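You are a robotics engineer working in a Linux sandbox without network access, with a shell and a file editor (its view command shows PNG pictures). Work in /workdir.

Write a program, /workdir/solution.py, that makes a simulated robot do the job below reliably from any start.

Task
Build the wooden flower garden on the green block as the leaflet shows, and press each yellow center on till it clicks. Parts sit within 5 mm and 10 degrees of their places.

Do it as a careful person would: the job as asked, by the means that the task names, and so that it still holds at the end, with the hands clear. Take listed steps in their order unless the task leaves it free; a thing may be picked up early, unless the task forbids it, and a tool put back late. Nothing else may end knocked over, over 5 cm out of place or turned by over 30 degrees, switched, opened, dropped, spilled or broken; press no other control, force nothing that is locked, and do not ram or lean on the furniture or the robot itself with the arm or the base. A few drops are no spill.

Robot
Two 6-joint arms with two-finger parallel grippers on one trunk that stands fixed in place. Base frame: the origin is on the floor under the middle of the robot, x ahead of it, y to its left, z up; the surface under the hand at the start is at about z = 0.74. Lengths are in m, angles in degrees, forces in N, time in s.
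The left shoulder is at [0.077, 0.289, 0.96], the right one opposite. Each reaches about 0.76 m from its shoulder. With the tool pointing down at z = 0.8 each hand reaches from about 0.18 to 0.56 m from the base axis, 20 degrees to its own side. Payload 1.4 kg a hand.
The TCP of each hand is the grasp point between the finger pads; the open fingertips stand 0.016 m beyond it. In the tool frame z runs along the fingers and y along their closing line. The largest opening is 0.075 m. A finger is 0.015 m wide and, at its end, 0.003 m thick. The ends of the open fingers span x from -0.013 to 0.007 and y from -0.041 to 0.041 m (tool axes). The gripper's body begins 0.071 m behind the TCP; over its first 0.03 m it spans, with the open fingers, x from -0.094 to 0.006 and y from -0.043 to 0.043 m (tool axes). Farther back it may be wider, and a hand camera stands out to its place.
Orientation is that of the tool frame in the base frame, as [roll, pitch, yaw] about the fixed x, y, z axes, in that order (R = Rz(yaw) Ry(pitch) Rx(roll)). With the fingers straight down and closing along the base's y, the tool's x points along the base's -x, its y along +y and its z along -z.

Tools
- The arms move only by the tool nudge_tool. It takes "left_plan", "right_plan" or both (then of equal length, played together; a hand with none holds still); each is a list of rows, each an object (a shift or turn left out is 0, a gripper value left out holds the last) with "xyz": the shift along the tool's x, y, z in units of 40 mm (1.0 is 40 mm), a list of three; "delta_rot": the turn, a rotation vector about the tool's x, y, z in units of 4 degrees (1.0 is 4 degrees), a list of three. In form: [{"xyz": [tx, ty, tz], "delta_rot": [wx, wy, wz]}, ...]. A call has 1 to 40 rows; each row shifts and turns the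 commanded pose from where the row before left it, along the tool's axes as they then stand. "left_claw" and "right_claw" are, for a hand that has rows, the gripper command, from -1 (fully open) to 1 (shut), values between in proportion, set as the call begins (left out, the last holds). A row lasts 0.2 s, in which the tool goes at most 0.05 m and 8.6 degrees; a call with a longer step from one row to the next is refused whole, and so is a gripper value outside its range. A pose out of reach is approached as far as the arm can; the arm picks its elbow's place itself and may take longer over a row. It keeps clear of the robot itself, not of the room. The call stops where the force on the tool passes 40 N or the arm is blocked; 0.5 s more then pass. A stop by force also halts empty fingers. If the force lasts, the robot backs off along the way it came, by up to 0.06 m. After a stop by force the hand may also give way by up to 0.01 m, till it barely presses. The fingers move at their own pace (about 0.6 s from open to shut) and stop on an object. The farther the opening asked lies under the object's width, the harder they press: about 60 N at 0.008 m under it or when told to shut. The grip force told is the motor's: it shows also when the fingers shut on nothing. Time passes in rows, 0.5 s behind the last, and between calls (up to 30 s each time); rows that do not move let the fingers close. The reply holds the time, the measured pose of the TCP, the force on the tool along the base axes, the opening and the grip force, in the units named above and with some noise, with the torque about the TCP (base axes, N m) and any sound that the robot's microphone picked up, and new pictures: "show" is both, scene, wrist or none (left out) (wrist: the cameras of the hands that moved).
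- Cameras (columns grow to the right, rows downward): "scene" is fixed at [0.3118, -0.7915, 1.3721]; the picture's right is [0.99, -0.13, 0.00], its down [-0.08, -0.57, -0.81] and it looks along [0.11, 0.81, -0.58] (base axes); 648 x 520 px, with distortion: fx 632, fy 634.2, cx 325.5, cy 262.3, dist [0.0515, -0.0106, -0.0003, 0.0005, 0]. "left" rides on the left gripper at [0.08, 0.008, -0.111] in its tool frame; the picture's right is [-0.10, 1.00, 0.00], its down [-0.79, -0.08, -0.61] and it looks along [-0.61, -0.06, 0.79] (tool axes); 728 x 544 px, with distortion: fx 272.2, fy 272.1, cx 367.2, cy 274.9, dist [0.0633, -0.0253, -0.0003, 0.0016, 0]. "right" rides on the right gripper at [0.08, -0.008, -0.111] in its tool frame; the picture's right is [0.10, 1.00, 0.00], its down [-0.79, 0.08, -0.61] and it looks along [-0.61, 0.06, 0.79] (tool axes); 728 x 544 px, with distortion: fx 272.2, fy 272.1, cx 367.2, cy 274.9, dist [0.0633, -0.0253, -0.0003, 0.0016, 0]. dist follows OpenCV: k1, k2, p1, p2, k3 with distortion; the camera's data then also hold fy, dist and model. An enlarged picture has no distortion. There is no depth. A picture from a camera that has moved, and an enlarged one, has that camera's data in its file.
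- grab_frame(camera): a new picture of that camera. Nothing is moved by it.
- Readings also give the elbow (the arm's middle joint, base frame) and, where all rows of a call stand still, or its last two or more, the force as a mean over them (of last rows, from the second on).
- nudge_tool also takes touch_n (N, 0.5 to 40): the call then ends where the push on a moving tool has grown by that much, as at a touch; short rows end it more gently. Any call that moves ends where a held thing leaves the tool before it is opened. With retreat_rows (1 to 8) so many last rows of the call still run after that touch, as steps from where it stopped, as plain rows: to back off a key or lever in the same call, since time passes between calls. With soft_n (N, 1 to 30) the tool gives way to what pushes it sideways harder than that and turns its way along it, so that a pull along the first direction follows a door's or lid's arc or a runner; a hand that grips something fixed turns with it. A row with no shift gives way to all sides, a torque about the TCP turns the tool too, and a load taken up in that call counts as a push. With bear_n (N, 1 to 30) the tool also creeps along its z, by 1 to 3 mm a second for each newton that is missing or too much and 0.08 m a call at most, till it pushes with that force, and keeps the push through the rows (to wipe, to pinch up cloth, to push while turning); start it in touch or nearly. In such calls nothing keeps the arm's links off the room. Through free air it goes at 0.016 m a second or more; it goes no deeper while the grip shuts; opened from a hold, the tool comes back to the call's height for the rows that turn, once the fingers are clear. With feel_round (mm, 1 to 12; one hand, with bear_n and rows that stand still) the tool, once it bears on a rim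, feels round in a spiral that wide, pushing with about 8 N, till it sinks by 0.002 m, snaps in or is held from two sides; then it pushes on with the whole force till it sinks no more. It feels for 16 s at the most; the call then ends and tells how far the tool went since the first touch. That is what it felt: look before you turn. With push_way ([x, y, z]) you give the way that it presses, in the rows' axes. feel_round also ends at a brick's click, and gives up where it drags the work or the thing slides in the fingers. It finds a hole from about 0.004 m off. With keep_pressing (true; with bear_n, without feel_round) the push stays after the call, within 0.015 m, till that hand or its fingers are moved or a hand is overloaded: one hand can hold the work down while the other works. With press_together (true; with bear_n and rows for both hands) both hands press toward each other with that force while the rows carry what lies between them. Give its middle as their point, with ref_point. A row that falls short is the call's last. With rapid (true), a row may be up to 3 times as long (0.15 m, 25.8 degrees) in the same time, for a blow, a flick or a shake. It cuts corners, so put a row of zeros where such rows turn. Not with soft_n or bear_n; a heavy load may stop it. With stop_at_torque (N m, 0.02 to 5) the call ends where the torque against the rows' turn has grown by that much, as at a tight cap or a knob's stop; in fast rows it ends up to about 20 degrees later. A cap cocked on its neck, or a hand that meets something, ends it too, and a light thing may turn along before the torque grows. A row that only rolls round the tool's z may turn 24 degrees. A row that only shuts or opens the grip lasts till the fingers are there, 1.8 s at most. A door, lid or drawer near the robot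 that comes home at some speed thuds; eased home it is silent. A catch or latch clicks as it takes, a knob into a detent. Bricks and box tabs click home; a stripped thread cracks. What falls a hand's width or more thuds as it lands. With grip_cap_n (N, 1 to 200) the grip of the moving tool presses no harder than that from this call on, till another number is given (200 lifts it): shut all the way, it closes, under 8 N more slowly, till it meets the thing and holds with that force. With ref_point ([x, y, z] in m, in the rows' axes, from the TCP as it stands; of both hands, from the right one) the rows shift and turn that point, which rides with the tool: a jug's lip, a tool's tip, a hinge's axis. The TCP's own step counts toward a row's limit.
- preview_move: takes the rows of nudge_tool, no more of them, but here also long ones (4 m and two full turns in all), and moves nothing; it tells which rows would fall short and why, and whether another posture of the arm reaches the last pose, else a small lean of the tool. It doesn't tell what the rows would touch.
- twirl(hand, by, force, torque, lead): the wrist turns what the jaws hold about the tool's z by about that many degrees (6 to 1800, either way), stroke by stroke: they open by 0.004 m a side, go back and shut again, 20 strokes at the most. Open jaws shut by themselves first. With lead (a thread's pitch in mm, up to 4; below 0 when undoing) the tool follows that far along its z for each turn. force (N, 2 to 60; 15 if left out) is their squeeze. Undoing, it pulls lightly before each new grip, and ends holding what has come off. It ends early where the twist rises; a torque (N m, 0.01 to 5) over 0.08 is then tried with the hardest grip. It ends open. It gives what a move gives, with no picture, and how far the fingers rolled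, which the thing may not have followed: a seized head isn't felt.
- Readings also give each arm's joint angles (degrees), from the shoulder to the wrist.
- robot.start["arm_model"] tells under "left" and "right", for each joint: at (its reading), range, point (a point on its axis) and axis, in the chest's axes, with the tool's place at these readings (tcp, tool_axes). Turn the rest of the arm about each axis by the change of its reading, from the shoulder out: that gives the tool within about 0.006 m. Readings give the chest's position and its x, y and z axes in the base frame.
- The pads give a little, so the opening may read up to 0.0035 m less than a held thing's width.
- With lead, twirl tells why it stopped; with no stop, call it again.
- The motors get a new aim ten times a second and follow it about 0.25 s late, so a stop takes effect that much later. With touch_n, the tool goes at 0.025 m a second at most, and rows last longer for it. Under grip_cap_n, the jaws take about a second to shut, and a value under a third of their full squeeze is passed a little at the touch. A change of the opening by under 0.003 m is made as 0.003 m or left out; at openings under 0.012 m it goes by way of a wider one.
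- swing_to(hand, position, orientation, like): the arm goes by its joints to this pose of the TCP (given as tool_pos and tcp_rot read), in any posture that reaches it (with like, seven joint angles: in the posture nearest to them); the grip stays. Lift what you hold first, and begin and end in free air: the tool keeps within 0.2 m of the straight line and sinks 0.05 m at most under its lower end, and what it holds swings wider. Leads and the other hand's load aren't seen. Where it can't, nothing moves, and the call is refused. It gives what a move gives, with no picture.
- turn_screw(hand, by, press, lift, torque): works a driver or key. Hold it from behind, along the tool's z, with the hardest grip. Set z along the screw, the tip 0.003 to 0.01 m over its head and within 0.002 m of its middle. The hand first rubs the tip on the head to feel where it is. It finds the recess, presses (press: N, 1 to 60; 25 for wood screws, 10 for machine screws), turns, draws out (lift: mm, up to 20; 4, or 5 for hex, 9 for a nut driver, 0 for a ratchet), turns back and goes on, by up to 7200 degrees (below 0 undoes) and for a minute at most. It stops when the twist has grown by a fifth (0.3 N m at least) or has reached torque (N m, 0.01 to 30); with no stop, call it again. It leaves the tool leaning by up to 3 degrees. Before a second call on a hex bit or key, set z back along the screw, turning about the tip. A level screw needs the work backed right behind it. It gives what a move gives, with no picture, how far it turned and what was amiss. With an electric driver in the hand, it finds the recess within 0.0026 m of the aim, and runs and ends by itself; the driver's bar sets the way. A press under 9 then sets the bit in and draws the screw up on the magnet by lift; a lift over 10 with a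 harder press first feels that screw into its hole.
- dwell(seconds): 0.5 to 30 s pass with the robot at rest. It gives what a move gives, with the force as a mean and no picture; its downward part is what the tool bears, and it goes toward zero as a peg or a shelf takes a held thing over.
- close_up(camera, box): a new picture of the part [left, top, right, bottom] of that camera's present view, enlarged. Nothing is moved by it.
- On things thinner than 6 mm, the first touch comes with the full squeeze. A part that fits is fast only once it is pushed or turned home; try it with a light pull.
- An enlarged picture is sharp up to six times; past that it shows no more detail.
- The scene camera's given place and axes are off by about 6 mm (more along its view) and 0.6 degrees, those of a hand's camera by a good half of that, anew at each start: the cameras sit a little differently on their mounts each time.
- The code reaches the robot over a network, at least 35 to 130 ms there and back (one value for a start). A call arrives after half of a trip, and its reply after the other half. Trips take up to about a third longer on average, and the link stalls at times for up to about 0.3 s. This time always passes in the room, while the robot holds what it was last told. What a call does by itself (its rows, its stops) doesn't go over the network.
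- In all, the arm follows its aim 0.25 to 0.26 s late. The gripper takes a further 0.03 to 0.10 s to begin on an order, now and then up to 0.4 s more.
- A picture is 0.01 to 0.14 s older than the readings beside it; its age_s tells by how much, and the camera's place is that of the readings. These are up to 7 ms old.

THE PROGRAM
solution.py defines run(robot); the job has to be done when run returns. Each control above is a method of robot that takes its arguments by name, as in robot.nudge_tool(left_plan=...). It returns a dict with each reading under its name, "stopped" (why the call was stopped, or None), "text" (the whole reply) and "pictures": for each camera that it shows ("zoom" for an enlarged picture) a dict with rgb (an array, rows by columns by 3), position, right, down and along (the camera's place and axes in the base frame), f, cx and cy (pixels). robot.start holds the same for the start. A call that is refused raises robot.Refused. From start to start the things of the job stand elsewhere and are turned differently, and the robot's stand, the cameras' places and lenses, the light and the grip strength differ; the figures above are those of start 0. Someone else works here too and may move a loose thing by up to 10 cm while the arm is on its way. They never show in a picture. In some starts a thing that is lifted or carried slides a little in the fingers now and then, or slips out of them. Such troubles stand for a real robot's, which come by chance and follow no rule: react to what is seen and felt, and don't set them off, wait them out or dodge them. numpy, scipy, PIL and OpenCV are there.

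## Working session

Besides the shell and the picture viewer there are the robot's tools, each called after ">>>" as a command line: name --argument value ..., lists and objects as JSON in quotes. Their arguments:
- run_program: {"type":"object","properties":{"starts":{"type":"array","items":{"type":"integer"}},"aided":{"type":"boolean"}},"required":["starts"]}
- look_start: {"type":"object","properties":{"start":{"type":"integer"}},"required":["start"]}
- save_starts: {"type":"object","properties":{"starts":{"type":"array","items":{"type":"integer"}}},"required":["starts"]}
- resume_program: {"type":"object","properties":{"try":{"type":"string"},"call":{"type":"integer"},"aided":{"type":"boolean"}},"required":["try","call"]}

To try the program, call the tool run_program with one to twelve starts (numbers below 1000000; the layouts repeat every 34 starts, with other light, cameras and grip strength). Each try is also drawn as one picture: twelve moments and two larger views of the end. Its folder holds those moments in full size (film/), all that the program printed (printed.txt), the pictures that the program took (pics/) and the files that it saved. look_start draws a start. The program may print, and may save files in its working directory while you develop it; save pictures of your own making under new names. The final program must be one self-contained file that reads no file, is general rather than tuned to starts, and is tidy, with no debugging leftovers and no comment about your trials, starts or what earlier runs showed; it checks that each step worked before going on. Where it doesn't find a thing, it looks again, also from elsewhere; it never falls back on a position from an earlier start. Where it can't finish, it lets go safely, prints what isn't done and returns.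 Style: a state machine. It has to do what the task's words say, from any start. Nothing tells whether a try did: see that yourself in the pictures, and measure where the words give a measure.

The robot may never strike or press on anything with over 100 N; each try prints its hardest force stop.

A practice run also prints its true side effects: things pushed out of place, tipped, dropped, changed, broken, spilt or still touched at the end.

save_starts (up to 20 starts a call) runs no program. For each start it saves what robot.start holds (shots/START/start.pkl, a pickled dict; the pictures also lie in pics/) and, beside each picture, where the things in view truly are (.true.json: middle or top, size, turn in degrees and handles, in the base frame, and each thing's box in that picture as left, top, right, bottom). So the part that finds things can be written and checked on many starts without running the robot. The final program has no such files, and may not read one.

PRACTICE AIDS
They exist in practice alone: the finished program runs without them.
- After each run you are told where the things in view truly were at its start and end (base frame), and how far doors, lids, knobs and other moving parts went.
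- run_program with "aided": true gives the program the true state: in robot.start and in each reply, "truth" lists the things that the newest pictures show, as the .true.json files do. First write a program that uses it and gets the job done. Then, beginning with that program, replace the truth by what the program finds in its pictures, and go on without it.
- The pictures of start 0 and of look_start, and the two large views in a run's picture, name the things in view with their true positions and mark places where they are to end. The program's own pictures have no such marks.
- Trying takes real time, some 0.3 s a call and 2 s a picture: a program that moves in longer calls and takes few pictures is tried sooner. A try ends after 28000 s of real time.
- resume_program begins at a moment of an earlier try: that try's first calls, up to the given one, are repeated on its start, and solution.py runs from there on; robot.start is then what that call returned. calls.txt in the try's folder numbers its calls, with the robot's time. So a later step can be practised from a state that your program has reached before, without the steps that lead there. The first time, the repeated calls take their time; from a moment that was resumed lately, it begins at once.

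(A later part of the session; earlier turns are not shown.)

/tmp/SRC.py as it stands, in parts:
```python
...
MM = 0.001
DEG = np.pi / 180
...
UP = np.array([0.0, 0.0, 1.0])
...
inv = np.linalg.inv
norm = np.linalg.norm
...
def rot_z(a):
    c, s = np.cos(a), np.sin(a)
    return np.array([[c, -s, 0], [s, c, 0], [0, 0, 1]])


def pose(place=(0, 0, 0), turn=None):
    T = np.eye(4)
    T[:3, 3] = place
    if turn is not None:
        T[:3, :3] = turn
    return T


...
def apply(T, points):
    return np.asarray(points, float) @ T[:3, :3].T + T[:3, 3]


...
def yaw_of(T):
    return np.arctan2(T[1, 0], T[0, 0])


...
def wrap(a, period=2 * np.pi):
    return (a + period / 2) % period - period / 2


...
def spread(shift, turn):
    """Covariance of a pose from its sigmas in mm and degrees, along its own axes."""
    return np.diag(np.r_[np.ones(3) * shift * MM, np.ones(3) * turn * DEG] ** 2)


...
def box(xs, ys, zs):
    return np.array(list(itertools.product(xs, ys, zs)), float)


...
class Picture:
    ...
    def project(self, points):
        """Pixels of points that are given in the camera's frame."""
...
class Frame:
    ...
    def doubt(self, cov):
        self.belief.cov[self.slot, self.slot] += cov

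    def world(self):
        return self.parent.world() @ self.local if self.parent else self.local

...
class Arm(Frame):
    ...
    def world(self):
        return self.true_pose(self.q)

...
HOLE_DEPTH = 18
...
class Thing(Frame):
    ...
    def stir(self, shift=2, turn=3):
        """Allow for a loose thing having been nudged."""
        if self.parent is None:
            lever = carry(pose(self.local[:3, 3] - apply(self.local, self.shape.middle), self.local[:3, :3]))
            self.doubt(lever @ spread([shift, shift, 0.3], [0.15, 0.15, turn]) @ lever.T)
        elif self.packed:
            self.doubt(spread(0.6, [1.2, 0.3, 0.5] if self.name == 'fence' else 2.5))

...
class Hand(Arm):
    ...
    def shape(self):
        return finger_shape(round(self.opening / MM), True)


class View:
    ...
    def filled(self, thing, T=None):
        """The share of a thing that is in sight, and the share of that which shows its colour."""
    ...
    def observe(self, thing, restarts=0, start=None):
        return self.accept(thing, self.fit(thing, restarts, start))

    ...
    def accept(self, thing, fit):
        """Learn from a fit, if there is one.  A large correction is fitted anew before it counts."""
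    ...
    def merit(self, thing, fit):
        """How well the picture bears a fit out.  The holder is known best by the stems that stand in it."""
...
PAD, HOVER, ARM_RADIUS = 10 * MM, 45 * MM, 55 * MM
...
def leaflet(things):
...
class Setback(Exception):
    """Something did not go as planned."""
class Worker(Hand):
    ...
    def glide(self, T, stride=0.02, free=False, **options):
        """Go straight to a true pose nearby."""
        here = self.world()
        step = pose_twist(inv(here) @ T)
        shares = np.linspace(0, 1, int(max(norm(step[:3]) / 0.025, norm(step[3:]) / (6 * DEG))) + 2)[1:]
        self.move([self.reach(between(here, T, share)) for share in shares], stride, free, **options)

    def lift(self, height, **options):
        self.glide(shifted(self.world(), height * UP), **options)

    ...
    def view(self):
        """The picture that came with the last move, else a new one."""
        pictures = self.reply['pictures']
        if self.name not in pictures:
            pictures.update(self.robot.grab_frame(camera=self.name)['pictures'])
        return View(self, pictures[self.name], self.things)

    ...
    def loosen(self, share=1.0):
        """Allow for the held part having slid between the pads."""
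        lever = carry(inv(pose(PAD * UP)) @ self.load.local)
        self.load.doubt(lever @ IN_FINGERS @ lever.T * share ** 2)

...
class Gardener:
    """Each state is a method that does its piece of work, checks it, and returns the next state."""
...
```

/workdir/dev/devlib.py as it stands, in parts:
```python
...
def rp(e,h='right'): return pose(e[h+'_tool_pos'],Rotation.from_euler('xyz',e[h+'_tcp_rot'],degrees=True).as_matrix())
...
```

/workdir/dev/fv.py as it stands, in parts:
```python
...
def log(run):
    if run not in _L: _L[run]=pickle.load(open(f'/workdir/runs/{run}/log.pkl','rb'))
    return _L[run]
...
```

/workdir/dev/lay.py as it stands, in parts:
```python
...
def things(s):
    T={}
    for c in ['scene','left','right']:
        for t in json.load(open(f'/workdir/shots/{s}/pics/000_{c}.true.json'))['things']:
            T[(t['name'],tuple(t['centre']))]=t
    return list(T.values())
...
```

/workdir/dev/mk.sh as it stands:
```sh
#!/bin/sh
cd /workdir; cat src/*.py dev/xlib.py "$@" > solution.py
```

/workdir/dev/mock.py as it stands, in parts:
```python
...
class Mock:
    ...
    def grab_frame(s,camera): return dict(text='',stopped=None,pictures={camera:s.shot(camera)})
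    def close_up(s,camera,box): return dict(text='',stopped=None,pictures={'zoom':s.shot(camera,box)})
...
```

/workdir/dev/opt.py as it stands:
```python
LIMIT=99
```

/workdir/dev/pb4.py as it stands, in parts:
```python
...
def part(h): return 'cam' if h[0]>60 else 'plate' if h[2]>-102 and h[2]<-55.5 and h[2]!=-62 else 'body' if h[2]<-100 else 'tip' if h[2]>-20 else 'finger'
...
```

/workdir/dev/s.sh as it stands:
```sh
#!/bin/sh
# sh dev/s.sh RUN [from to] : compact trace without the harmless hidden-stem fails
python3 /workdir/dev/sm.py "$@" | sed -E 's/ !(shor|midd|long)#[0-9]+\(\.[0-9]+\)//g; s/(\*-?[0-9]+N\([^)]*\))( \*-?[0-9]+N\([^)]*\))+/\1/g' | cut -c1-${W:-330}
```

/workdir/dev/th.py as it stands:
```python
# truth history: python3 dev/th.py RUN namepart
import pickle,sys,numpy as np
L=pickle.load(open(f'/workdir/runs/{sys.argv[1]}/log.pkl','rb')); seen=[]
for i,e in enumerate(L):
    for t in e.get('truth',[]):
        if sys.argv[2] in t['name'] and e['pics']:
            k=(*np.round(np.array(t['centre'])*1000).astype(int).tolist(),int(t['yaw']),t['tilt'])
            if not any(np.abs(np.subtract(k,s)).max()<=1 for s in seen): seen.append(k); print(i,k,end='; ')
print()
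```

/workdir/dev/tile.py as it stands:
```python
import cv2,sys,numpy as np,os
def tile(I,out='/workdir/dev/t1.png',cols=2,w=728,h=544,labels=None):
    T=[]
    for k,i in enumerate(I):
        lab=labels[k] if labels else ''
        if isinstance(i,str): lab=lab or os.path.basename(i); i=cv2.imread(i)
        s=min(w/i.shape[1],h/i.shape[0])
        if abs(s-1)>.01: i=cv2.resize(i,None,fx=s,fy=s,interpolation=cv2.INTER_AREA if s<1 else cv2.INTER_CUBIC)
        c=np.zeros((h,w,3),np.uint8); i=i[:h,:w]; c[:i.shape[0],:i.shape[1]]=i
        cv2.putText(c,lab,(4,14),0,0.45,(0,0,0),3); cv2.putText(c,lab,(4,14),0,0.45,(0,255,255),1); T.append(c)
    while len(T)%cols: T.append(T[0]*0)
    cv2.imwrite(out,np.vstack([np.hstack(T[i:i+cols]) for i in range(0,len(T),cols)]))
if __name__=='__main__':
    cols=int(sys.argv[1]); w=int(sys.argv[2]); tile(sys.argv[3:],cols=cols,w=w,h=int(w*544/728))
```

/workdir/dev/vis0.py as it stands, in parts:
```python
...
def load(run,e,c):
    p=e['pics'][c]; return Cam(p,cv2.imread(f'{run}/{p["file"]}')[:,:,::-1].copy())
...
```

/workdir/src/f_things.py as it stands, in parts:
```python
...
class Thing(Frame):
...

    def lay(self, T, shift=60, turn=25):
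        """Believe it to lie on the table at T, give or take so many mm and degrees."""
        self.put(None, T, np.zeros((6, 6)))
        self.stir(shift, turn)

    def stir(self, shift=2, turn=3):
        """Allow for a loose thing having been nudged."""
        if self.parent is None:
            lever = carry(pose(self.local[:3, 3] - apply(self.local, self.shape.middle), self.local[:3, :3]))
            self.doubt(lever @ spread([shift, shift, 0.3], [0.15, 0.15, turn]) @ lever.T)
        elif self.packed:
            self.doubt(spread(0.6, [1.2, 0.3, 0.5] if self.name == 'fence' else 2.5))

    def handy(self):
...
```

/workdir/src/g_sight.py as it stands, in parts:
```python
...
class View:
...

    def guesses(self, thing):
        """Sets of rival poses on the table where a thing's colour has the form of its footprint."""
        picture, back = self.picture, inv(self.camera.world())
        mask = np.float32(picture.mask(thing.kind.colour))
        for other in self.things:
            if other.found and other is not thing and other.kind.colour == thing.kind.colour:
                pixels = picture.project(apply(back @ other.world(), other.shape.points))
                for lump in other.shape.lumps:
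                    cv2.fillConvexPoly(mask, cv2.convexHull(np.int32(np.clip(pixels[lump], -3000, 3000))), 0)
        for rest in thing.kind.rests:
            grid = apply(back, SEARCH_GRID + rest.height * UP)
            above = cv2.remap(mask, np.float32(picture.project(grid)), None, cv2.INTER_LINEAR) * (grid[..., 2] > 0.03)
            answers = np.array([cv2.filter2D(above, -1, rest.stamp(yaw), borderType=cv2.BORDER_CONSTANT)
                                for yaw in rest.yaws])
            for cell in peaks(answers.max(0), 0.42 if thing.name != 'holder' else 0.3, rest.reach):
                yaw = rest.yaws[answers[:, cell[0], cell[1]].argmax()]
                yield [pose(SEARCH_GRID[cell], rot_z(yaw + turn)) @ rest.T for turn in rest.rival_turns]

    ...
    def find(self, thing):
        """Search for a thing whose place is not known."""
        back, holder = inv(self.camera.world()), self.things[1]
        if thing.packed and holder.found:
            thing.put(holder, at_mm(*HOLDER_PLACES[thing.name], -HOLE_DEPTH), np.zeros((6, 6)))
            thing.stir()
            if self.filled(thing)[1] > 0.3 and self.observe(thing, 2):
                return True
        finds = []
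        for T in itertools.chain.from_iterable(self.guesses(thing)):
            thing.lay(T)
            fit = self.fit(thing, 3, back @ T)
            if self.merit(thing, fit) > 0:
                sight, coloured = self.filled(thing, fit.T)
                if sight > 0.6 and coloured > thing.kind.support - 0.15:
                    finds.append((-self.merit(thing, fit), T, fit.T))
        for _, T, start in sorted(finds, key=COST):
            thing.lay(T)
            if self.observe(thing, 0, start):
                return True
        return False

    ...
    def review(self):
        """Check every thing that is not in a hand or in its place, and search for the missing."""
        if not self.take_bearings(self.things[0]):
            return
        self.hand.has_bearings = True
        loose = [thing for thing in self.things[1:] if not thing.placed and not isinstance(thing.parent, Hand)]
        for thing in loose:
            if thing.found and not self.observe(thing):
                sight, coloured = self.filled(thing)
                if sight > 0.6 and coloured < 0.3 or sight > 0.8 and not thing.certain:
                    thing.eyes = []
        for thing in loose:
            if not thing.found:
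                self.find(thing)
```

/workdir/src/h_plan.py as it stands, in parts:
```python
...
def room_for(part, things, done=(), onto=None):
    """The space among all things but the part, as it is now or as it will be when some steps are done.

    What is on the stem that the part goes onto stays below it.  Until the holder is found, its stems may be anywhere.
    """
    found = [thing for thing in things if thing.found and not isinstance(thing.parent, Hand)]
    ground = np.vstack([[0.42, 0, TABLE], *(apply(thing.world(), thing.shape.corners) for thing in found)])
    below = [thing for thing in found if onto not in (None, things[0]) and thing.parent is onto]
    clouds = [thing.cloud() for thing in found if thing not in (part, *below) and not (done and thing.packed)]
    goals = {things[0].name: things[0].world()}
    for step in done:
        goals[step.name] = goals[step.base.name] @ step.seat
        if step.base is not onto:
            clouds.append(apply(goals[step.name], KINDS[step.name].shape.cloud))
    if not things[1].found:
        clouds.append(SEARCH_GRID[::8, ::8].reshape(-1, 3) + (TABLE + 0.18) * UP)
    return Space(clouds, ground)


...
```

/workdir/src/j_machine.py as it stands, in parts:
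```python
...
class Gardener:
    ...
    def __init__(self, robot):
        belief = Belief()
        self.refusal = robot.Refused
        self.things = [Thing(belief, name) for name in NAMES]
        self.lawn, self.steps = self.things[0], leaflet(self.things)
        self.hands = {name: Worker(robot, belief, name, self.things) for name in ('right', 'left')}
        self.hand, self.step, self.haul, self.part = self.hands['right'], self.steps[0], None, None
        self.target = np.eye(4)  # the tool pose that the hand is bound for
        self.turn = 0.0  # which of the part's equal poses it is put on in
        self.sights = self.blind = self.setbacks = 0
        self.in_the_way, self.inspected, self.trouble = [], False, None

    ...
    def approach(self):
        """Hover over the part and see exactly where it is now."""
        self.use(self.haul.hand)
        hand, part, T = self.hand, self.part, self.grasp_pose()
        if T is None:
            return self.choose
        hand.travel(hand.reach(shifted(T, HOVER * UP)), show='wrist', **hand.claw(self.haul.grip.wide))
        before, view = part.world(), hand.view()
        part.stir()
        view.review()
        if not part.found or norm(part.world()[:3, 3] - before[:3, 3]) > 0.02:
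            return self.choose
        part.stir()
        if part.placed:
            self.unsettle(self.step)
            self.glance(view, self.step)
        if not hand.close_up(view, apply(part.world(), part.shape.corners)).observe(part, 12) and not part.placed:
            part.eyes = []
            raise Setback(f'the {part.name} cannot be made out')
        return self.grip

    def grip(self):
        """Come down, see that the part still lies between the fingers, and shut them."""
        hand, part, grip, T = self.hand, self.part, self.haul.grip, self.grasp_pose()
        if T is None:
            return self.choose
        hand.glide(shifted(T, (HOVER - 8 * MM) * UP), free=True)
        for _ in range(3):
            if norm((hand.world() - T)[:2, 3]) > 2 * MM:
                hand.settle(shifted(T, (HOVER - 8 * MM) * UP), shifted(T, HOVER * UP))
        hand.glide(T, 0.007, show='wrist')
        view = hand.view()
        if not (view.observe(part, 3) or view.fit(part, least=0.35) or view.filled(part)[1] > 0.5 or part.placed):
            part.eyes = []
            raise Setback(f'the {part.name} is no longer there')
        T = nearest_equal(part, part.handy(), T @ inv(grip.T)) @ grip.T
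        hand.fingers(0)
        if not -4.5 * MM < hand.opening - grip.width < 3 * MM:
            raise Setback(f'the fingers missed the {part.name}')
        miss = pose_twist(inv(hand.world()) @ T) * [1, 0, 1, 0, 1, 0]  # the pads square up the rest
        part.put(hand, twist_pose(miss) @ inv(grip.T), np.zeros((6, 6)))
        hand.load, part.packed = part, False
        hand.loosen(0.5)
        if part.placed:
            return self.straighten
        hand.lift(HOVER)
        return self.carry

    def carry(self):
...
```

```bash
cd /workdir; python3 - <<'E'
import pickle
L=pickle.load(open('runs/006_start2/log.pkl','rb'))
print([(i,e['tag']) for i,e in enumerate(L) if e['pics']])
E
cat dev/shapefit.py; cat dev/sf.py; python3 -c "
import json;print([t for t in json.load(open('/workdir/shots/2/pics/000_scene.true.json')) if 'fence' in t['name']])" 2>/dev/null || ls shots/2/pics
```

```text
[(0, 'long stem'), (1, 'long stem'), (2, 'middling stem'), (3, 'middling stem'), (4, 'short stem'), (5, 'wooden toadstool'), (6, 'picket fence'), (7, 'leaflet'), (9, 'a'), (10, 'grip'), (11, 'grip'), (12, 'blossom'), (13, 'toad'), (14, 'leaf'), (15, 'center'), (16, 'fingers'), (17, 'b'), (18, 'grip'), (19, 'leaf'), (20, 'center'), (21, 'blossom'), (22, 'hole'), (23, 'c'), (24, 'grip'), (25, 'd'), (26, 'toad'), (27, 'blossom'), (28, 'e'), (29, 'leaflet')]
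from devlib import *
def lawn_shape(p=(.075,.028,4.3,76,-31,5.3,-35,-35,60.6,3.4)):
    return Shape('lawn',[box((-115,115),(-55,55),(-26,0))],[turned([(p[2],0)],(x*p[0]*1e3,p[1]*1e3),16) for x in(-1,0,1)]+[turned([(p[5],0)],p[3:5],16),box((p[6]-p[8],p[6]+p[8]),(p[7]-p[9],p[7]+p[9]),(0,))])
def shapefit(make,p0,psig,views,its=4):
    """views: list of (pictures,T0,cov,screens,above)"""
    p=np.array(p0,float); psig=np.array(psig,float); Ts=[None]*len(views)
    for it in range(its):
        sh=make(p); F=[Fit(v[0],sh,v[1],v[2],*v[3:],start=T) for v,T in zip(views,Ts)]
        S=[]
        for f,v in zip(F,views):
            s=[]
            for P in v[0]:
                o=Outline(P,sh,f.T,*v[3:])
                if len(o.points)>5: s.append((o,o.measure(np.full(len(o.points),max(3,(12,8,5,4)[min(it,3)]*P.f/1600)))))
            S.append(s)
        Ls=[np.linalg.cholesky(inv(v[2])).T for v in views]
        def res(x):
            sh=make(x[:len(p)]); out=[(x[:len(p)]-p0)/psig]
            for k,(f,s,v) in enumerate(zip(F,S,views)):
                T=f.T@twist_pose(x[len(p)+6*k:][:6]*1e-3); out.append(3*Ls[k]@pose_twist(inv(v[1])@T))
                for o,off in s:
                    r=(((o.picture.project(apply(T,o.on(sh)))-o.pixels)*o.normals).sum(1)-off)[np.isfinite(off)]/(.2+o.picture.f/4000)
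                    c=(6,3,1.5,1.5)[min(it,3)]; out.append(np.sign(r)*c*np.sqrt(np.log1p((r/c)**2)))
            return np.concatenate(out)
        s=least_squares(res,np.r_[p,np.zeros(6*len(views))],max_nfev=15); p=s.x[:len(p)]
        Ts=[f.T@twist_pose(s.x[len(p)+6*k:][:6]*1e-3) for k,f in enumerate(F)]
    sh=make(p); F=[Fit(v[0],sh,v[1],v[2],*v[3:],start=T) for v,T in zip(views,Ts)]
    print('params',p,'\n   +- ',np.sqrt(np.diag(inv(s.jac.T@s.jac)))[:len(p)]*3,'support',np.array([f.support for f in F]))
    return p,sh,F
def lawn2(p):
    b=p[0]; c=[(1,1),(-1,1),(-1,-1),(1,-1)]
    body=np.vstack([prism([(i*(115-b),j*(55-b)) for i,j in c],-26,0),prism([(i*115,j*55) for i,j in c],-26+b,-b)])
    return Shape('lawn',[body],[turned([(p[1],-p[5])],(x*75,28),16) for x in(-1,0,1)]+[turned([(p[2],-p[5])],(76,-31),16),box((-35-p[3],-35+p[3]),(-35-p[4],-35+p[4]),(-p[5],))])
from fv import *
def shapefit(items,make,x0,name,reach=9,only=None):
    D=[]
    for run,n in items:
        f=[f for f in log(run)[n]['extra']['fits'] if f['name']==name][0]; P=pic('/workdir/runs/'+run,log(run)[n]); F=refit(run,n,f,P); o=F.outline
        d=o.measure(np.full(len(o.points),float(reach))); ok=np.isfinite(d)&(o.colours!='hole')&~o.creases
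        if only: ok&=o.colours==only
        D.append((P,F.T,f['guess'],np.linalg.cholesky(inv(f['prior'])).T,(o.pixels+o.normals*d[:,None])[ok]))
    k=len(x0)
    def res(x):
        sh=make(*x[:k]); out=[(x[:k]-x0)*.3]
        for i,(P,T,G,W,E) in enumerate(D):
            T=T@twist_pose(x[k+6*i:k+6*i+6]*[MM,MM,MM,DEG,DEG,DEG]); c=apply(T,sh.points); r=P.rays(E)
            out+=[np.min([(r@cone(c[l])[1].T).max(1) for l in sh.lumps],0)*P.f/(.2+P.f/4000),3*W@pose_twist(inv(G)@T)]
        return np.concatenate(out)
    x=np.r_[x0,np.zeros(6*len(D))]; r=least_squares(res,x,loss='soft_l1',diff_step=None,x_scale=1,jac=lambda x:np.transpose([(res(x+e)-res(x-e))/.02 for e in np.eye(len(x))*.01]),max_nfev=25)
    print('params',r.x[:k],'median res %.2f -> %.2f'%(np.median(np.abs(res(x))),np.median(np.abs(r.fun))),'poses',np.abs(r.x[k:].reshape(-1,6)).max(0))
if __name__=='__main__':
    mk=lambda r0,z0,R,zb,rise,rs:Shape(['white','red'],[turned([(rs-.9,0),(rs,1),(rs,34)],sides=20),turned([(r0,z0)]+dome(R,zb,rise),sides=24)])
    shapefit([('013_start0',35),('013_start0',42),('013_start2',33),('013_start2',39),('013_start2',46)],mk,np.array([15,34.2,16,36,16.5,4.9]),'toadstool')
000_left.json
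000_left.png
000_left.true.json
000_right.json
000_right.png
000_right.true.json
000_scene.json
000_scene.png
000_scene.true.json
```

```bash
cd /workdir; python3 - <<'E'
from dev.ed import *
sub(J,'''        hand.load, part.packed = part, False
        hand.loosen(0.5)
        if part.placed:
            return self.straighten
''','''        hand.load, packed, part.packed = part, part.packed, False
        hand.loosen(0.5)
        if part.placed:
            return self.straighten
        if packed:  # it would jam in the holder unless it stands upright
            foot = apply(part.world(), HOLE_DEPTH / 2 * MM * UP) - (HOLE_DEPTH / 2 - 2) * MM * UP
            hand.glide(pose(foot, rot_z(yaw_of(part.world()))) @ inv(part.local), 0.004)
            hand.lift(HOLE_DEPTH * MM, stride=0.006)
            self.holder.stir(3, 3)
''')
sub(J,'''        self.lawn, self.steps = self.things[0], leaflet(self.things)
''','''        self.lawn, self.holder, self.steps = *self.things[:2], leaflet(self.things)
''')
sub(J,'''        hand.lift(HOVER)
        return self.carry
''','''        hand.lift(HOVER - packed * HOLE_DEPTH * MM)
        return self.carry
''')
sub(J,'''            part.eyes = []
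            raise Setback(f'the {part.name} cannot be made out')
''','''            part.forget()
            raise Setback(f'the {part.name} cannot be made out')
''')
sub(J,'''            part.eyes = []
            raise Setback(f'the {part.name} is no longer there')
''','''            part.forget()
            raise Setback(f'the {part.name} is no longer there')
''')
sub(F,'''    def lay(self, T''','''    def forget(self):
        """It is not where it was believed to be, and so perhaps neither is the holder that it stood in."""
        self.eyes = []
        if self.packed and self.parent:
            self.parent.eyes = []

    def lay(self, T''')
sub(F,'''            self.doubt(spread(0.6, [1.2, 0.3, 0.5] if self.name == 'fence' else 2.5))
''','''            self.doubt(spread(0.6, np.array([0.5, 0.1, 0.15] if self.name == 'fence' else 0.85) * min(turn, 5)))
''')
sub(G,'''            thing.stir()
            if self.filled(thing)[1] > 0.3 and self.observe(thing, 2):
                return True
''','''            thing.stir()
            if self.track(thing):
                return True
''')
sub(G,'''    def guesses(self, thing):
''','''    def track(self, thing):
        """Observe a loose thing where it was, or else close by."""
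        fit = self.observe(thing)
        if not fit and self.filled(thing)[0] > 0.4:
            cov = self.belief.cov.copy()
            thing.stir(6, 8)
            fit = self.fit(thing, 6, least=thing.kind.support + 0.1)
            if not (fit and self.merit(thing, fit) > 0 and self.accept(thing, fit)):
                self.belief.cov, fit = cov, None
        return fit

    def guesses(self, thing):
''')
sub(G,'''            if thing.found and not self.observe(thing):
                sight, coloured = self.filled(thing)
                if sight > 0.6 and coloured < 0.3 or sight > 0.8 and not thing.certain:
                    thing.eyes = []
''','''            if thing.found and not self.track(thing):
                sight, coloured = self.filled(thing)
                if sight > 0.6 and coloured < 0.3 or sight > 0.8 and not thing.certain:
                    thing.forget()
''')
sub(H,'''    if not things[1].found:
''','''    if not things[1].found and any(thing.packed for thing in things):
''')
E
cat > dev/e9.py <<'E'
LIMIT=3
_sight=Gardener.sight
def sight(self):
    r=_sight(self)
    if self.part.name=='fence' and self.sights==1:
        h=self.hand; o=[x for x in self.hands.values() if x is not h][0]; F=self.part.world()
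        v=h.view(); 
        for x in(-60,-30): h.close_up(v,apply(F,box((x-8,x+8),(-3,3),(0,60))*MM)); h.close_up(v,apply(F,box((-x-8,-x+8),(-3,3),(0,60))*MM))
        P=Picture(h.robot.grab_frame(camera='scene')['pictures']['scene']); px=P.project(apply(inv(P.told),apply(F,self.part.shape.middle)))
        px=np.clip(px,[60,50],[588,470])
        h.robot.close_up(camera='scene',box=[int(px[0]-60),int(px[1]-48),int(px[0]+60),int(px[1]+48)])
    return r
Gardener.sight=sight
E
sh dev/mk.sh dev/trace.py dev/opt.py; export OMP_NUM_THREADS=1; timeout 550 python3 dev/mock.py 1 2>&1 | tail -5; sh dev/s.sh mock1 | head -20;  sh dev/mk.sh dev/trace.py dev/e9.py
```

```text
not done: toadstool None
calls 258 sim 430 real 97
[('lon', -1, 29, -18), ('mid', 76, 30, -18), ('sho', -76, 30, -18), ('fen', -35, -36, -18), ('pin', -74, 27, 67), ('pur', 0, 28, 132), ('red', 75, 28, 97), ('toa', 76, -31, -18), ('lea', 75, 28, 55), ('lea', -75, 28, 25), ('lea', -1, 28, 90), ('cen', 75, 28, 106), ('cen', -74, 27, 76), ('cen', 0, 28, 141)]

@10 fence R 0 x18 c6.0: S@20 (0.0,-0.0 t0)>1 {-0/-0}
@31 toadstool R -17 x3 c6.6: S@38 (-0.1,-0.1 t0)>-0 {1/-0}
@49 long stem R 8 x-1 c0.9: S@58 (1.2,-0.7 t0)>-0 {0/0}
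@71 middling stem R 0 x0 c1.3: S@80 (-0.8,-1.5 t0)>0 {1/1}
@93 short stem R 0 x0 c0.5: S@102 (1.1,-1.7 t0)>0 {2/1}
@115 leaf R 8 c2.1: S@122 (0.1,0.1 t2)>-0 {2/0 -0/-0}
@137 leaf R 15 x-20 c4.1: S@144 (0.1,0.1 t1)>-0 {0/-0 -0/0}
@159 leaf R -26 x21 c9.0 RELAY: <SET_DOWN @166>
@169 leaf R 0 x0 c1.5: S@176 (0.2,0.1 t0)>-0 {1/-0 0/-0}
@191 pink blossom R 8 c1.5: S@198 (-0.1,0.1 t1)>-0 {1/-0 -0/1 -0/-1}
@209 red blossom R 0 x0 c1.9: S@216 (0.1,0.0 t0)>-0 {0/0 -0/0 -0/-1}
@227 purple blossom R 8 c1.0: S@234 (0.2,0.1 t0)>-0 {0/-0 -0/0 0/-1}
@245 center R 0 x0 c1.3: S@252 (0.0,-0.0 t1)>3 *0N(-0,0) {1/0 -0/1 0/-1 0/-0}
@271 center R 0 x0 c2.5: S@278 (-0.1,-0.1 t0)>3 *0N(-0,0) {0/0 -0/-0 -0/-1 0/-0}
@298 center R 8 x-1 c2.4: S@305 (-0.1,0.1 t0)>3 *0N(-0,0) {0/0 0/0 -0/-1 0/-0} I@324 {0/-0 0/-0 0/-0 0/-0} I@326 {0/0 -1/0 0/-0 0/0} I@328 {1/0 -0/-0 -0/-0 0/-0} I@330 I@330 I@330 I@330 I@330 {0/-0} <FINISH @332 t427>
```

>>> run_program --starts '[1,7,10,3]' --aided true

```text
start 1: the program ran to its end; ended at 193 s after 103 calls; force stops 0; side effects: none; picture: runs/020_start1/film.png
truly, at the start (base frame, m): lawn block middle [0.247, -0.252, 0.753], turned -100.0 degrees; short stem middle [0.252, -0.463, 0.797], turned -177.0 degrees; leaf pair middle [0.247, 0.077, 0.744], turned 99.0 degrees; pink blossom middle [0.421, -0.214, 0.744], turned 60.0 degrees; long stem middle [0.302, -0.461, 0.83], turned -177.0 degrees; leaf pair middle [0.357, -0.045, 0.744], turned 151.0 degrees; purple blossom middle [0.325, 0.063, 0.744], turned 17.0 degrees; middling stem middle [0.202, -0.466, 0.812], turned -177.0 degrees; leaf pair middle [0.191, -0.544, 0.744], turned 122.0 degrees; red blossom middle [0.236, -0.066, 0.744], turned -81.0 degrees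; picket fence middle [0.225, -0.421, 0.776], turned -177.0 degrees; wooden toadstool middle [0.365, -0.446, 0.766], turned 102.0 degrees; flower center middle [0.356, -0.215, 0.748], turned -159.0 degrees; flower center middle [0.29, 0.003, 0.748], turned -141.0 degrees; flower center middle [0.436, -0.301, 0.748], turned 150.0 degrees; stem block middle [0.226, -0.443, 0.752], turned -177.0 degrees
truly, at the end (base frame, m): lawn block middle [0.247, -0.252, 0.753], turned -100.0 degrees; short stem middle [0.252, -0.463, 0.797], turned -177.0 degrees; leaf pair middle [0.247, 0.077, 0.744], turned 99.0 degrees; pink blossom middle [0.421, -0.214, 0.744], turned 60.0 degrees; long stem middle [0.278, -0.255, 0.832], turned -100.0 degrees; leaf pair middle [0.357, -0.045, 0.744], turned 151.0 degrees; purple blossom middle [0.325, 0.063, 0.744], turned 17.0 degrees; middling stem middle [0.202, -0.466, 0.812], turned -177.0 degrees; leaf pair middle [0.191, -0.544, 0.744], turned 122.0 degrees; red blossom middle [0.236, -0.066, 0.744], turned -81.0 degrees; picket fence middle [0.219, -0.211, 0.778], turned -100.0 degrees; wooden toadstool middle [0.203, -0.321, 0.774], turned -7.0 degrees; flower center middle [0.356, -0.215, 0.748], turned -159.0 degrees; flower center middle [0.29, 0.003, 0.748], turned -141.0 degrees; flower center middle [0.436, -0.301, 0.748], turned 150.0 degrees; stem block middle [0.226, -0.443, 0.752], turned -177.0 degrees
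not done: middling stem None
not done: short stem None
not done: leaf None
not done: leaf None
not done: leaf None
not done: pink blossom None
not done: red blossom None
not done: purple blossom None
not done: center None
not done: center None
not done: center None

start 7: the program ran to its end; ended at 204 s after 105 calls; force stops 0; side effects: none; picture: runs/020_start7/film.png
truly, at the start (base frame, m): lawn block middle [0.41, -0.141, 0.753], turned -106.0 degrees; short stem middle [0.441, -0.395, 0.797], turned 173.0 degrees; leaf pair middle [0.339, 0.041, 0.744], turned -144.0 degrees; pink blossom middle [0.495, 0.181, 0.744], turned -132.0 degrees; long stem middle [0.49, -0.401, 0.83], turned 173.0 degrees; leaf pair middle [0.454, 0.089, 0.744], turned -132.0 degrees; purple blossom middle [0.615, 0.013, 0.744], turned 154.0 degrees; middling stem middle [0.391, -0.389, 0.812], turned 173.0 degrees; leaf pair middle [0.542, -0.224, 0.744], turned 11.0 degrees; red blossom middle [0.635, 0.127, 0.744], turned -69.0 degrees; picket fence middle [0.421, -0.349, 0.776], turned 173.0 degrees; wooden toadstool middle [0.546, -0.459, 0.766], turned -9.0 degrees; flower center middle [0.55, -0.094, 0.748], turned 159.0 degrees; flower center middle [0.613, -0.176, 0.748], turned -24.0 degrees; flower center middle [0.333, 0.106, 0.748], turned 128.0 degrees; worn pad middle [0.35, 0.295, 0.744], turned 180.0 degrees
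truly, at the end (base frame, m): lawn block middle [0.41, -0.141, 0.753], turned -106.0 degrees; short stem middle [0.441, -0.395, 0.797], turned 173.0 degrees; leaf pair middle [0.339, 0.041, 0.744], turned -144.0 degrees; pink blossom middle [0.495, 0.181, 0.744], turned -132.0 degrees; long stem middle [0.437, -0.149, 0.832], turned -150.0 degrees; leaf pair middle [0.454, 0.089, 0.744], turned -132.0 degrees; purple blossom middle [0.615, 0.013, 0.744], turned 154.0 degrees; middling stem middle [0.391, -0.389, 0.812], turned 173.0 degrees; leaf pair middle [0.542, -0.224, 0.744], turned 11.0 degrees; red blossom middle [0.635, 0.127, 0.744], turned -69.0 degrees; picket fence middle [0.386, -0.098, 0.778], turned -106.0 degrees; wooden toadstool middle [0.359, -0.205, 0.774], turned 35.0 degrees; flower center middle [0.55, -0.094, 0.748], turned 159.0 degrees; flower center middle [0.613, -0.176, 0.748], turned -24.0 degrees; flower center middle [0.333, 0.106, 0.748], turned 128.0 degrees; new pad middle [0.37, 0.39, 0.744], turned 180.0 degrees
not done: middling stem None
not done: short stem None
not done: leaf None
not done: leaf None
not done: leaf None
not done: pink blossom None
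not done: red blossom None
not done: purple blossom None
not done: center None
not done: center None
not done: center None

start 10: the program ran to its end; ended at 504 s after 320 calls; force stops 0; side effects: garden fence is still touched; picture: runs/020_start10/film.png
truly, at the start (base frame, m): lawn block middle [0.388, -0.031, 0.753], turned -104.0 degrees; short stem middle [0.497, -0.303, 0.797], turned -154.0 degrees; leaf pair middle [0.342, 0.181, 0.744], turned 83.0 degrees; pink blossom middle [0.521, 0.292, 0.744], turned 30.0 degrees; long stem middle [0.542, -0.282, 0.83], turned -154.0 degrees; leaf pair middle [0.297, 0.331, 0.744], turned -92.0 degrees; purple blossom middle [0.603, 0.168, 0.744], turned -52.0 degrees; middling stem middle [0.452, -0.325, 0.812], turned -154.0 degrees; leaf pair middle [0.507, -0.049, 0.744], turned 117.0 degrees; red blossom middle [0.635, 0.038, 0.744], turned 101.0 degrees; picket fence middle [0.456, -0.274, 0.776], turned -154.0 degrees; wooden toadstool middle [0.509, 0.041, 0.766], turned -75.0 degrees; flower center middle [0.52, -0.182, 0.748], turned 162.0 degrees; flower center middle [0.523, 0.171, 0.748], turned -8.0 degrees; flower center middle [0.421, 0.245, 0.748], turned -71.0 degrees; worn pad middle [0.35, 0.395, 0.744], turned 180.0 degrees
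truly, at the end (base frame, m): lawn block middle [0.387, -0.031, 0.753], turned -104.0 degrees; short stem middle [0.497, -0.303, 0.797], turned -154.0 degrees; leaf pair middle [0.342, 0.181, 0.744], turned 83.0 degrees; pink blossom middle [0.521, 0.292, 0.744], turned 30.0 degrees; long stem middle [0.536, -0.282, 0.83], turned -154.0 degrees; leaf pair middle [0.297, 0.331, 0.744], turned -92.0 degrees; purple blossom middle [0.603, 0.168, 0.744], turned -52.0 degrees; middling stem middle [0.452, -0.324, 0.812], turned -154.0 degrees; leaf pair middle [0.507, -0.049, 0.744], turned 117.0 degrees; red blossom middle [0.635, 0.038, 0.744], turned 101.0 degrees; picket fence middle [0.235, -0.372, 1.007], turned 180.0 degrees; wooden toadstool middle [0.509, 0.041, 0.766], turned -75.0 degrees; flower center middle [0.52, -0.182, 0.748], turned 162.0 degrees; flower center middle [0.523, 0.171, 0.748], turned -8.0 degrees; flower center middle [0.421, 0.245, 0.748], turned -71.0 degrees; worn pad middle [0.35, 0.395, 0.744], turned 180.0 degrees
not done: fence None
not done: toadstool None
not done: long stem None
not done: middling stem None
not done: short stem None
not done: leaf None
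not done: leaf None
not done: leaf None
not done: pink blossom None
not done: red blossom None
not done: purple blossom None
not done: center None
not done: center None
not done: center None

start 3: the program ran to its end; ended at 245 s after 84 calls; force stops 0; side effects: none; picture: runs/020_start3/film.png
truly, at the start (base frame, m): lawn block middle [0.312, -0.093, 0.753], turned -98.0 degrees; short stem middle [0.312, -0.33, 0.797], turned -158.0 degrees; leaf pair middle [0.512, -0.047, 0.744], turned -93.0 degrees; pink blossom middle [0.228, 0.137, 0.744], turned -73.0 degrees; long stem middle [0.358, -0.311, 0.83], turned -158.0 degrees; leaf pair middle [0.488, 0.241, 0.744], turned -80.0 degrees; purple blossom middle [0.488, 0.085, 0.744], turned -69.0 degrees; middling stem middle [0.269, -0.345, 0.813], turned -162.0 degrees; leaf pair middle [0.436, -0.278, 0.744], turned -178.0 degrees; red blossom middle [0.54, -0.153, 0.744], turned 0.0 degrees; picket fence middle [0.272, -0.298, 0.776], turned -158.0 degrees; wooden toadstool middle [0.467, -0.368, 0.766], turned -122.0 degrees; flower center middle [0.348, 0.121, 0.748], turned 106.0 degrees; flower center middle [0.456, -0.034, 0.748], turned -92.0 degrees; flower center middle [0.435, -0.199, 0.748], turned -65.0 degrees; stem block middle [0.281, -0.318, 0.752], turned -158.0 degrees
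truly, at the end (base frame, m): lawn block middle [0.312, -0.093, 0.753], turned -98.0 degrees; short stem middle [0.312, -0.327, 0.797], turned -158.0 degrees; leaf pair middle [0.512, -0.047, 0.744], turned -93.0 degrees; pink blossom middle [0.228, 0.137, 0.744], turned -73.0 degrees; long stem middle [0.358, -0.315, 0.83], turned -158.0 degrees; leaf pair middle [0.488, 0.241, 0.744], turned -80.0 degrees; purple blossom middle [0.488, 0.085, 0.744], turned -69.0 degrees; middling stem middle [0.268, -0.345, 0.813], turned -162.0 degrees; leaf pair middle [0.436, -0.278, 0.744], turned -178.0 degrees; red blossom middle [0.54, -0.153, 0.744], turned 0.0 degrees; picket fence middle [0.282, -0.054, 0.778], turned -98.0 degrees; wooden toadstool middle [0.398, 0.059, 0.757], turned -11.0 degrees; flower center middle [0.348, 0.121, 0.748], turned 106.0 degrees; flower center middle [0.456, -0.034, 0.748], turned -92.0 degrees; flower center middle [0.435, -0.199, 0.748], turned -65.0 degrees; worn pad middle [0.25, 0.345, 0.744], turned 180.0 degrees
not done: toadstool None
not done: long stem None
not done: middling stem None
not done: short stem None
not done: leaf None
not done: leaf None
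not done: leaf None
not done: pink blossom None
not done: red blossom None
not done: purple blossom None
not done: center None
not done: center None
not done: center None
```

```bash
cd /workdir; for s in 1 7 3; do echo "=== $s"; sh dev/s.sh 020_start$s | tail -8; done; python3 dev/th.py 020_start3 toad; rm -f dev/t1.png; python3 dev/tile.py 3 480 runs/020_start1/i02[2-9]_zoom.png runs/020_start7/i02[2-9]_zoom.png; ls runs/020_start1/i0[12]*
```

```text
=== 1

@10 fence R 0 x18 c6.2: S@20 (-0.2,0.0 t0)>-0 {0/1}
@39 toadstool R -17 x3 c7.2: S@50 (0.3,0.0 t0)>17X S@63 (-1.7,0.0 t0)>0 {0/0}
@80 long stem R 8 x-1 c0.9: S@89 (-0.4,-1.0 t0)>-0 {3/0} <FINISH @102 t189>
=== 7

@10 fence R 8 x-55 c4.6: !fenc#17(.42) S@22 (0.2,0.5 t0)>-0 {0/0}
@41 toadstool R 15 x-3 c2.3: S@52 (-0.2,0.8 t0)>0 {0/-0}
@71 long stem R 15 x-3 c0.5: S@82 (0.9,-1.0 t0)>0 {1/-0} <FINISH @104 t199>
=== 3
@10 fence R 0 x18 c3.2: !fenc#15(.40) S@20 (0.9,1.1 t0)>4 {0/1}
@43 toadstool R 0 x0 c1.5:
@44 toadstool R 90 x-10 c9.9 RELAY: !toad#46(.68) <RECOVER @46 the toadstool cannot be made out>
@48 toadstool R 90 x-10 c12.5 RELAY: !toad#50(.67) <RECOVER @50 the toadstool cannot be made out>
@52 toadstool R 90 x-10 c14.1 RELAY: !toad#54(.61) <RECOVER @54 the toadstool cannot be made out>
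@56 toadstool R 90 x-10 c15.7 RELAY: !toad#60(.67) <SET_DOWN @63>
@66 toadstool L 35 x-6 c5.1: !toad#69(.51) <RECOVER @69 the toadstool cannot be made out> <SEARCH @71>
@75 toadstool L 35 x-6 c7.4: !toad#78(.53) <RECOVER @78 the toadstool cannot be made out> <SEARCH @80> <FINISH @83 t242>
0 (467, -368, 766, -122, 0); 44 (533, -396, 757, -111, 95); 63 (393, 56, 770, -11, 92); 68 (398, 59, 757, -11, 95); 
runs/020_start1/i010_left.png
runs/020_start1/i012_right.png
runs/020_start1/i013_zoom.png
runs/020_start1/i015_right.png
runs/020_start1/i020_right.png
runs/020_start1/i021_zoom.png
runs/020_start1/i022_zoom.png
runs/020_start1/i023_zoom.png
runs/020_start1/i024_zoom.png
runs/020_start1/i025_zoom.png
runs/020_start1/i026_scene.png
runs/020_start1/i027_zoom.png
```

```bash
cd /workdir; for r in runs/01[1-9]_* runs/020_*; do [ -f $r/log.pkl ] && python3 - $r <<'E'
import pickle,sys
L=pickle.load(open(sys.argv[1]+'/log.pkl','rb')); seen=set()
for i,e in enumerate(L):
    for t in e.get('truth',[]):
        if t['tilt']>12 and t['centre'][2]<.775 and t['name'] not in('leaflet',) and 'pad' not in t['name']:
            k=(t['name'],t['tilt'],round(t['centre'][2]*1000))
            if k not in seen: seen.add(k); print(sys.argv[1][5:],i,k)
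E
done 2>/dev/null | head -40
```

```text
014_start0 320 ('leaf pair', 180, 770)
014_start0 618 ('leaf pair', 180, 771)
015_start9 35 ('wooden toadstool', 73, 752)
019_start1 23 ('short stem', 84, 750)
019_start1 23 ('middling stem', 81, 762)
019_start1 24 ('short stem', 94, 746)
019_start1 24 ('long stem', 88, 746)
019_start1 24 ('middling stem', 80, 755)
020_start3 44 ('wooden toadstool', 95, 757)
020_start3 61 ('wooden toadstool', 94, 757)
020_start3 63 ('wooden toadstool', 92, 770)
020_start3 64 ('wooden toadstool', 93, 756)
```

View /workdir/dev/t1.png

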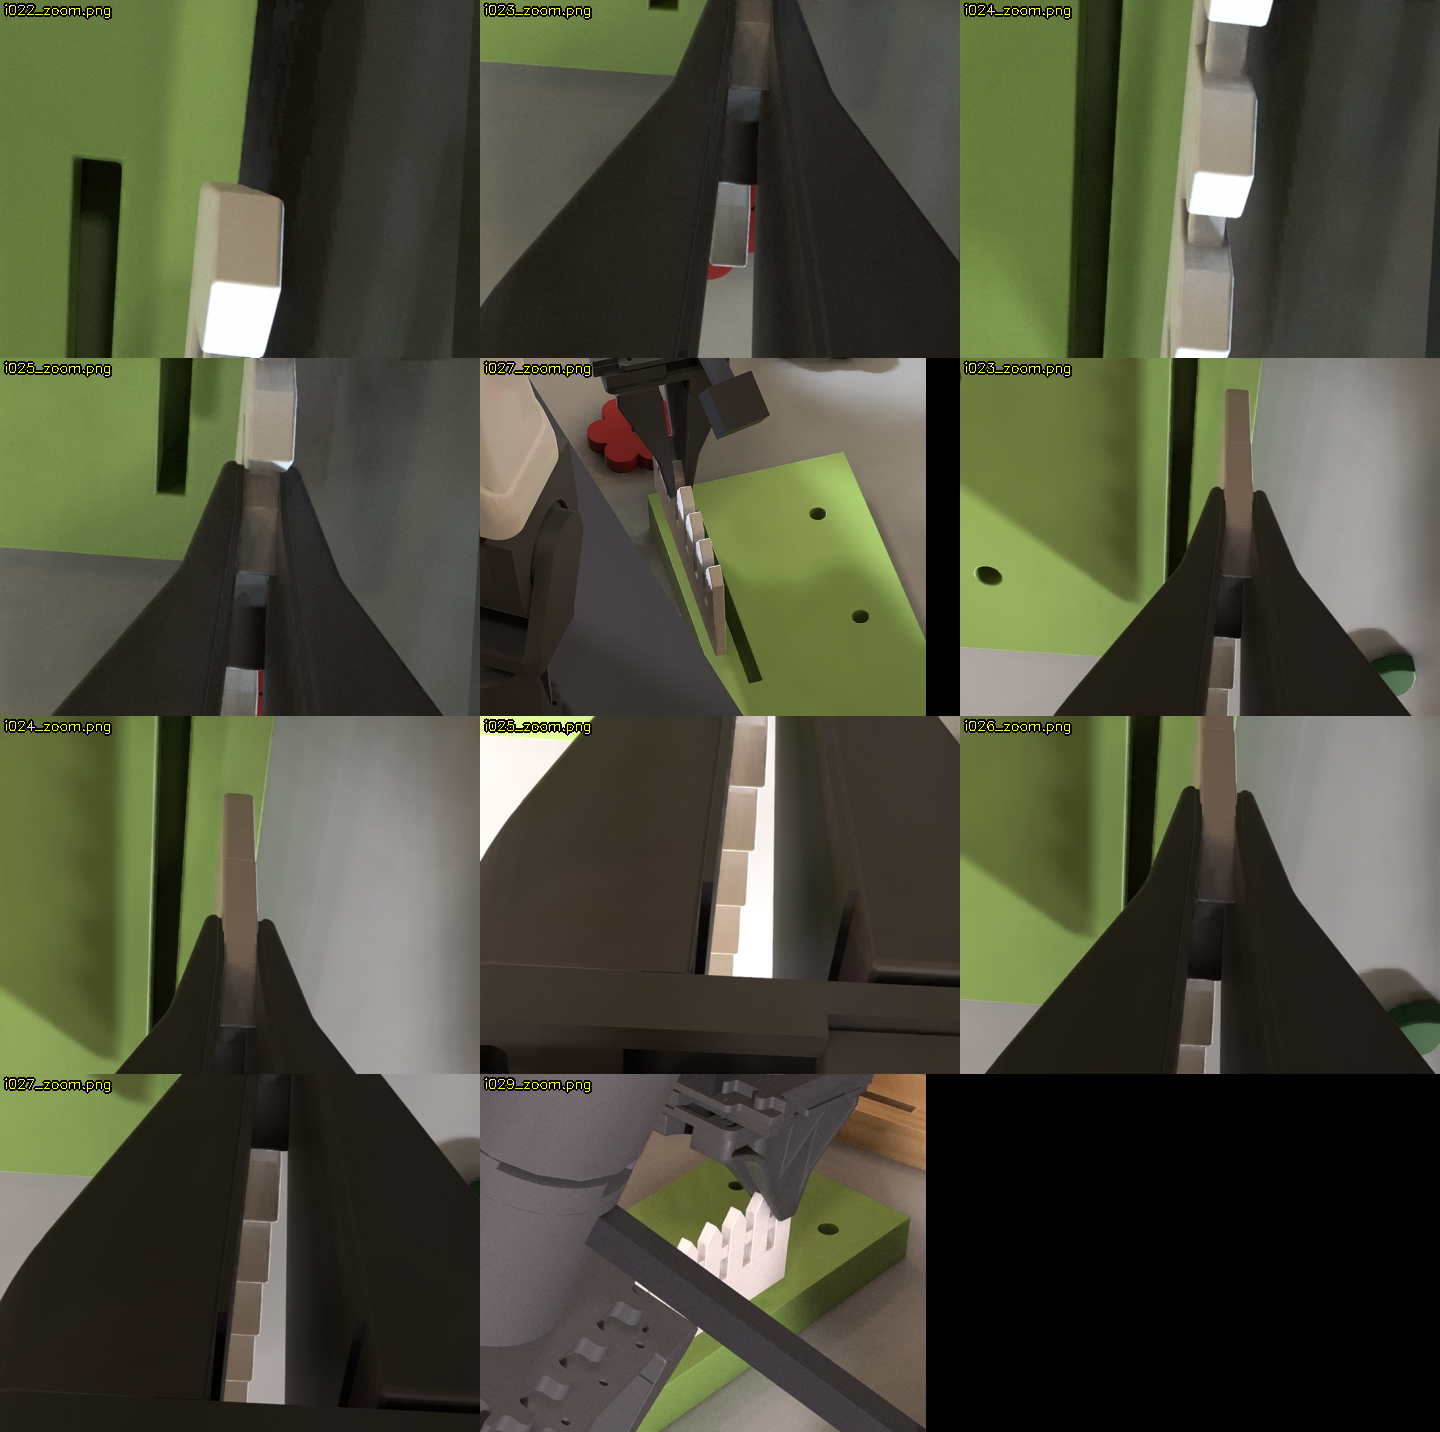

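```bash
cd /workdir; cat > dev/ih.py <<'E'
# truth of the held thing in the told tool frame: python3 dev/ih.py RUN name from to
from devlib import *
L=pickle.load(open(f'/workdir/runs/{sys.argv[1]}/log.pkl','rb')); last=None
for i in range(int(sys.argv[3]),int(sys.argv[4])+1):
    e=L[i]
    if 'right_tool_pos' in e: last=e
    if not e['pics'] or last is None: continue
    for t in e.get('truth',[]):
        for h in('right','left'):
            T=rp(last,h); p=apply(inv(T),t['centre'])*1000
            if sys.argv[2] in t['name'] and norm(p)<70: print(i,h[0],p.round(0),'yaw %.0f tilt %s op %.1f'%(wrap(t['yaw']*DEG-yaw_of(T))/DEG,t['tilt'],last[h+'_opening']*1000),end=' | ')
print()
E
export OMP_NUM_THREADS=1; python3 dev/ih.py 019_start3 leaf 174 268; python3 dev/ih.py 019_start11 leaf 200 240; sh dev/s.sh 019_start11 200 241; rm -f dev/t1.png; python3 dev/fv.py -w 480 019_start3:183:leaf 019_start3:193:leaf 019_start3:227:leaf 019_start11:213:leaf 019_start11:228:leaf 019_start3:177:leaf
```

```text
176 r [-13.00   4.00  62.00] yaw -2 tilt 0 op 37.8 | 177 r [-13.00   4.00  62.00] yaw -2 tilt 0 op 37.8 | 179 r [-16.00  -3.00  15.00] yaw -2 tilt 0 op 37.8 | 182 r [-14.00   0.00  14.00] yaw -6 tilt 1 op 18.2 | 183 r [-14.00   0.00  14.00] yaw -6 tilt 1 op 18.2 | 188 r [-14.00  -0.00  13.00] yaw -6 tilt 3 op 18.2 | 189 r [-14.00  -0.00  13.00] yaw -6 tilt 3 op 18.2 | 192 r [-15.00  -1.00  14.00] yaw -6 tilt 3 op 18.5 | 193 r [-15.00  -1.00  14.00] yaw -6 tilt 3 op 18.5 | 198 r [-16.00  -0.00  14.00] yaw -5 tilt 3 op 18.5 | 199 r [-16.00  -0.00  14.00] yaw -5 tilt 3 op 18.5 | 210 r [-14.00  -1.00  14.00] yaw -6 tilt 3 op 18.5 | 211 r [-14.00  -1.00  14.00] yaw -6 tilt 3 op 18.5 | 216 r [-15.00  -0.00  14.00] yaw -6 tilt 4 op 18.5 | 217 r [-15.00  -0.00  14.00] yaw -6 tilt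 4 op 18.5 | 224 r [-15.00  -0.00  14.00] yaw -7 tilt 5 op 18.5 | 225 r [-15.00  -0.00  14.00] yaw -7 tilt 5 op 18.5 | 226 r [-14.00  -1.00  13.00] yaw -7 tilt 3 op 18.5 | 227 r [-15.00  -1.00  13.00] yaw -7 tilt 3 op 18.5 | 232 r [-14.00  -0.00  14.00] yaw -7 tilt 3 op 18.5 | 233 r [-14.00  -0.00  14.00] yaw -7 tilt 3 op 18.5 | 235 r [-15.00   0.00  14.00] yaw -6 tilt 2 op 18.5 | 236 r [-15.00   0.00  14.00] yaw -6 tilt 2 op 18.5 | 237 r [-15.00  -0.00  14.00] yaw -6 tilt 2 op 18.5 | 238 r [-15.00  -0.00  14.00] yaw -6 tilt 2 op 18.5 | 241 r [-15.00   0.00  13.00] yaw -6 tilt 4 op 18.5 | 242 r [-15.00   0.00  13.00] yaw -6 tilt 4 op 18.5 | 245 r [-16.00  -0.00  14.00] yaw -7 tilt 4 op 18.5 | 246 r [-16.00  -0.00  14.00] yaw -7 tilt 4 op 18.5 | 247 r [-16.00   1.00  13.00] yaw -7 tilt 3 op 18.5 | 248 r [-16.00  -0.00  13.00] yaw -7 tilt 3 op 18.5 | 249 r [-15.00   0.00  14.00] yaw -7 tilt 3 op 18.5 | 250 r [-15.00   0.00  14.00] yaw -7 tilt 3 op 18.5 | 255 r [-14.00  -0.00  12.00] yaw -7 tilt 4 op 18.5 | 256 r [-14.00  -0.00  12.00] yaw -7 tilt 4 op 18.5 | 265 r [-16.00   1.00  13.00] yaw -7 tilt 3 op 18.5 | 
206 r [  0.00   2.00  68.00] yaw -178 tilt 0 op 38.5 | 207 r [  0.00   2.00  68.00] yaw -178 tilt 0 op 38.5 | 209 r [-13.00  -2.00  20.00] yaw -178 tilt 0 op 38.5 | 212 r [-16.00   1.00  20.00] yaw -176 tilt 0 op 18.5 | 213 r [-16.00   1.00  20.00] yaw -176 tilt 0 op 18.5 | 216 r [-15.00   1.00  20.00] yaw -175 tilt 2 op 18.5 | 217 r [-15.00   1.00  20.00] yaw -175 tilt 2 op 18.5 | 227 r [-16.00   2.00  17.00] yaw -173 tilt 11 op 18.5 | 228 r [-16.00   2.00  17.00] yaw -173 tilt 11 op 18.5 | 231 r [-15.00   2.00  18.00] yaw -172 tilt 2 op 18.5 | 232 r [-15.00   2.00  18.00] yaw -172 tilt 2 op 18.5 | 
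 {0/1 -0/-0} <SEARCH @203>
@205 leaf R 15 x-20 c2.6: S@212 (-0.9,-0.7 t0)>51X S@227 !leaf#228(.19) (-0.3,-0.4 t2)>-0 {2/-0 0/0}
019_start3:183:leaf leaf sup 0.93 n81 [-0.47 -0.17  0.40 -1.04  0.32 -0.17]
019_start3:193:leaf leaf sup 0.84 n173 [ 0.25  0.04 -0.22  0.30 -0.22 -0.15]
019_start3:227:leaf leaf sup 0.71 n82 [-1.36  0.43  1.82  0.88  0.46  1.83]
019_start11:213:leaf leaf sup 0.84 n147 [ 0.26 -0.01 -0.13  0.28  0.27  0.35]
019_start11:228:leaf leaf sup 0.89 n155 [ 0.72 -0.07 -0.90 -0.15 -0.93  0.15]
019_start3:177:leaf leaf sup 0.84 n313 [ 0.16  0.00 -0.34 -0.01  0.02  0.17]
```

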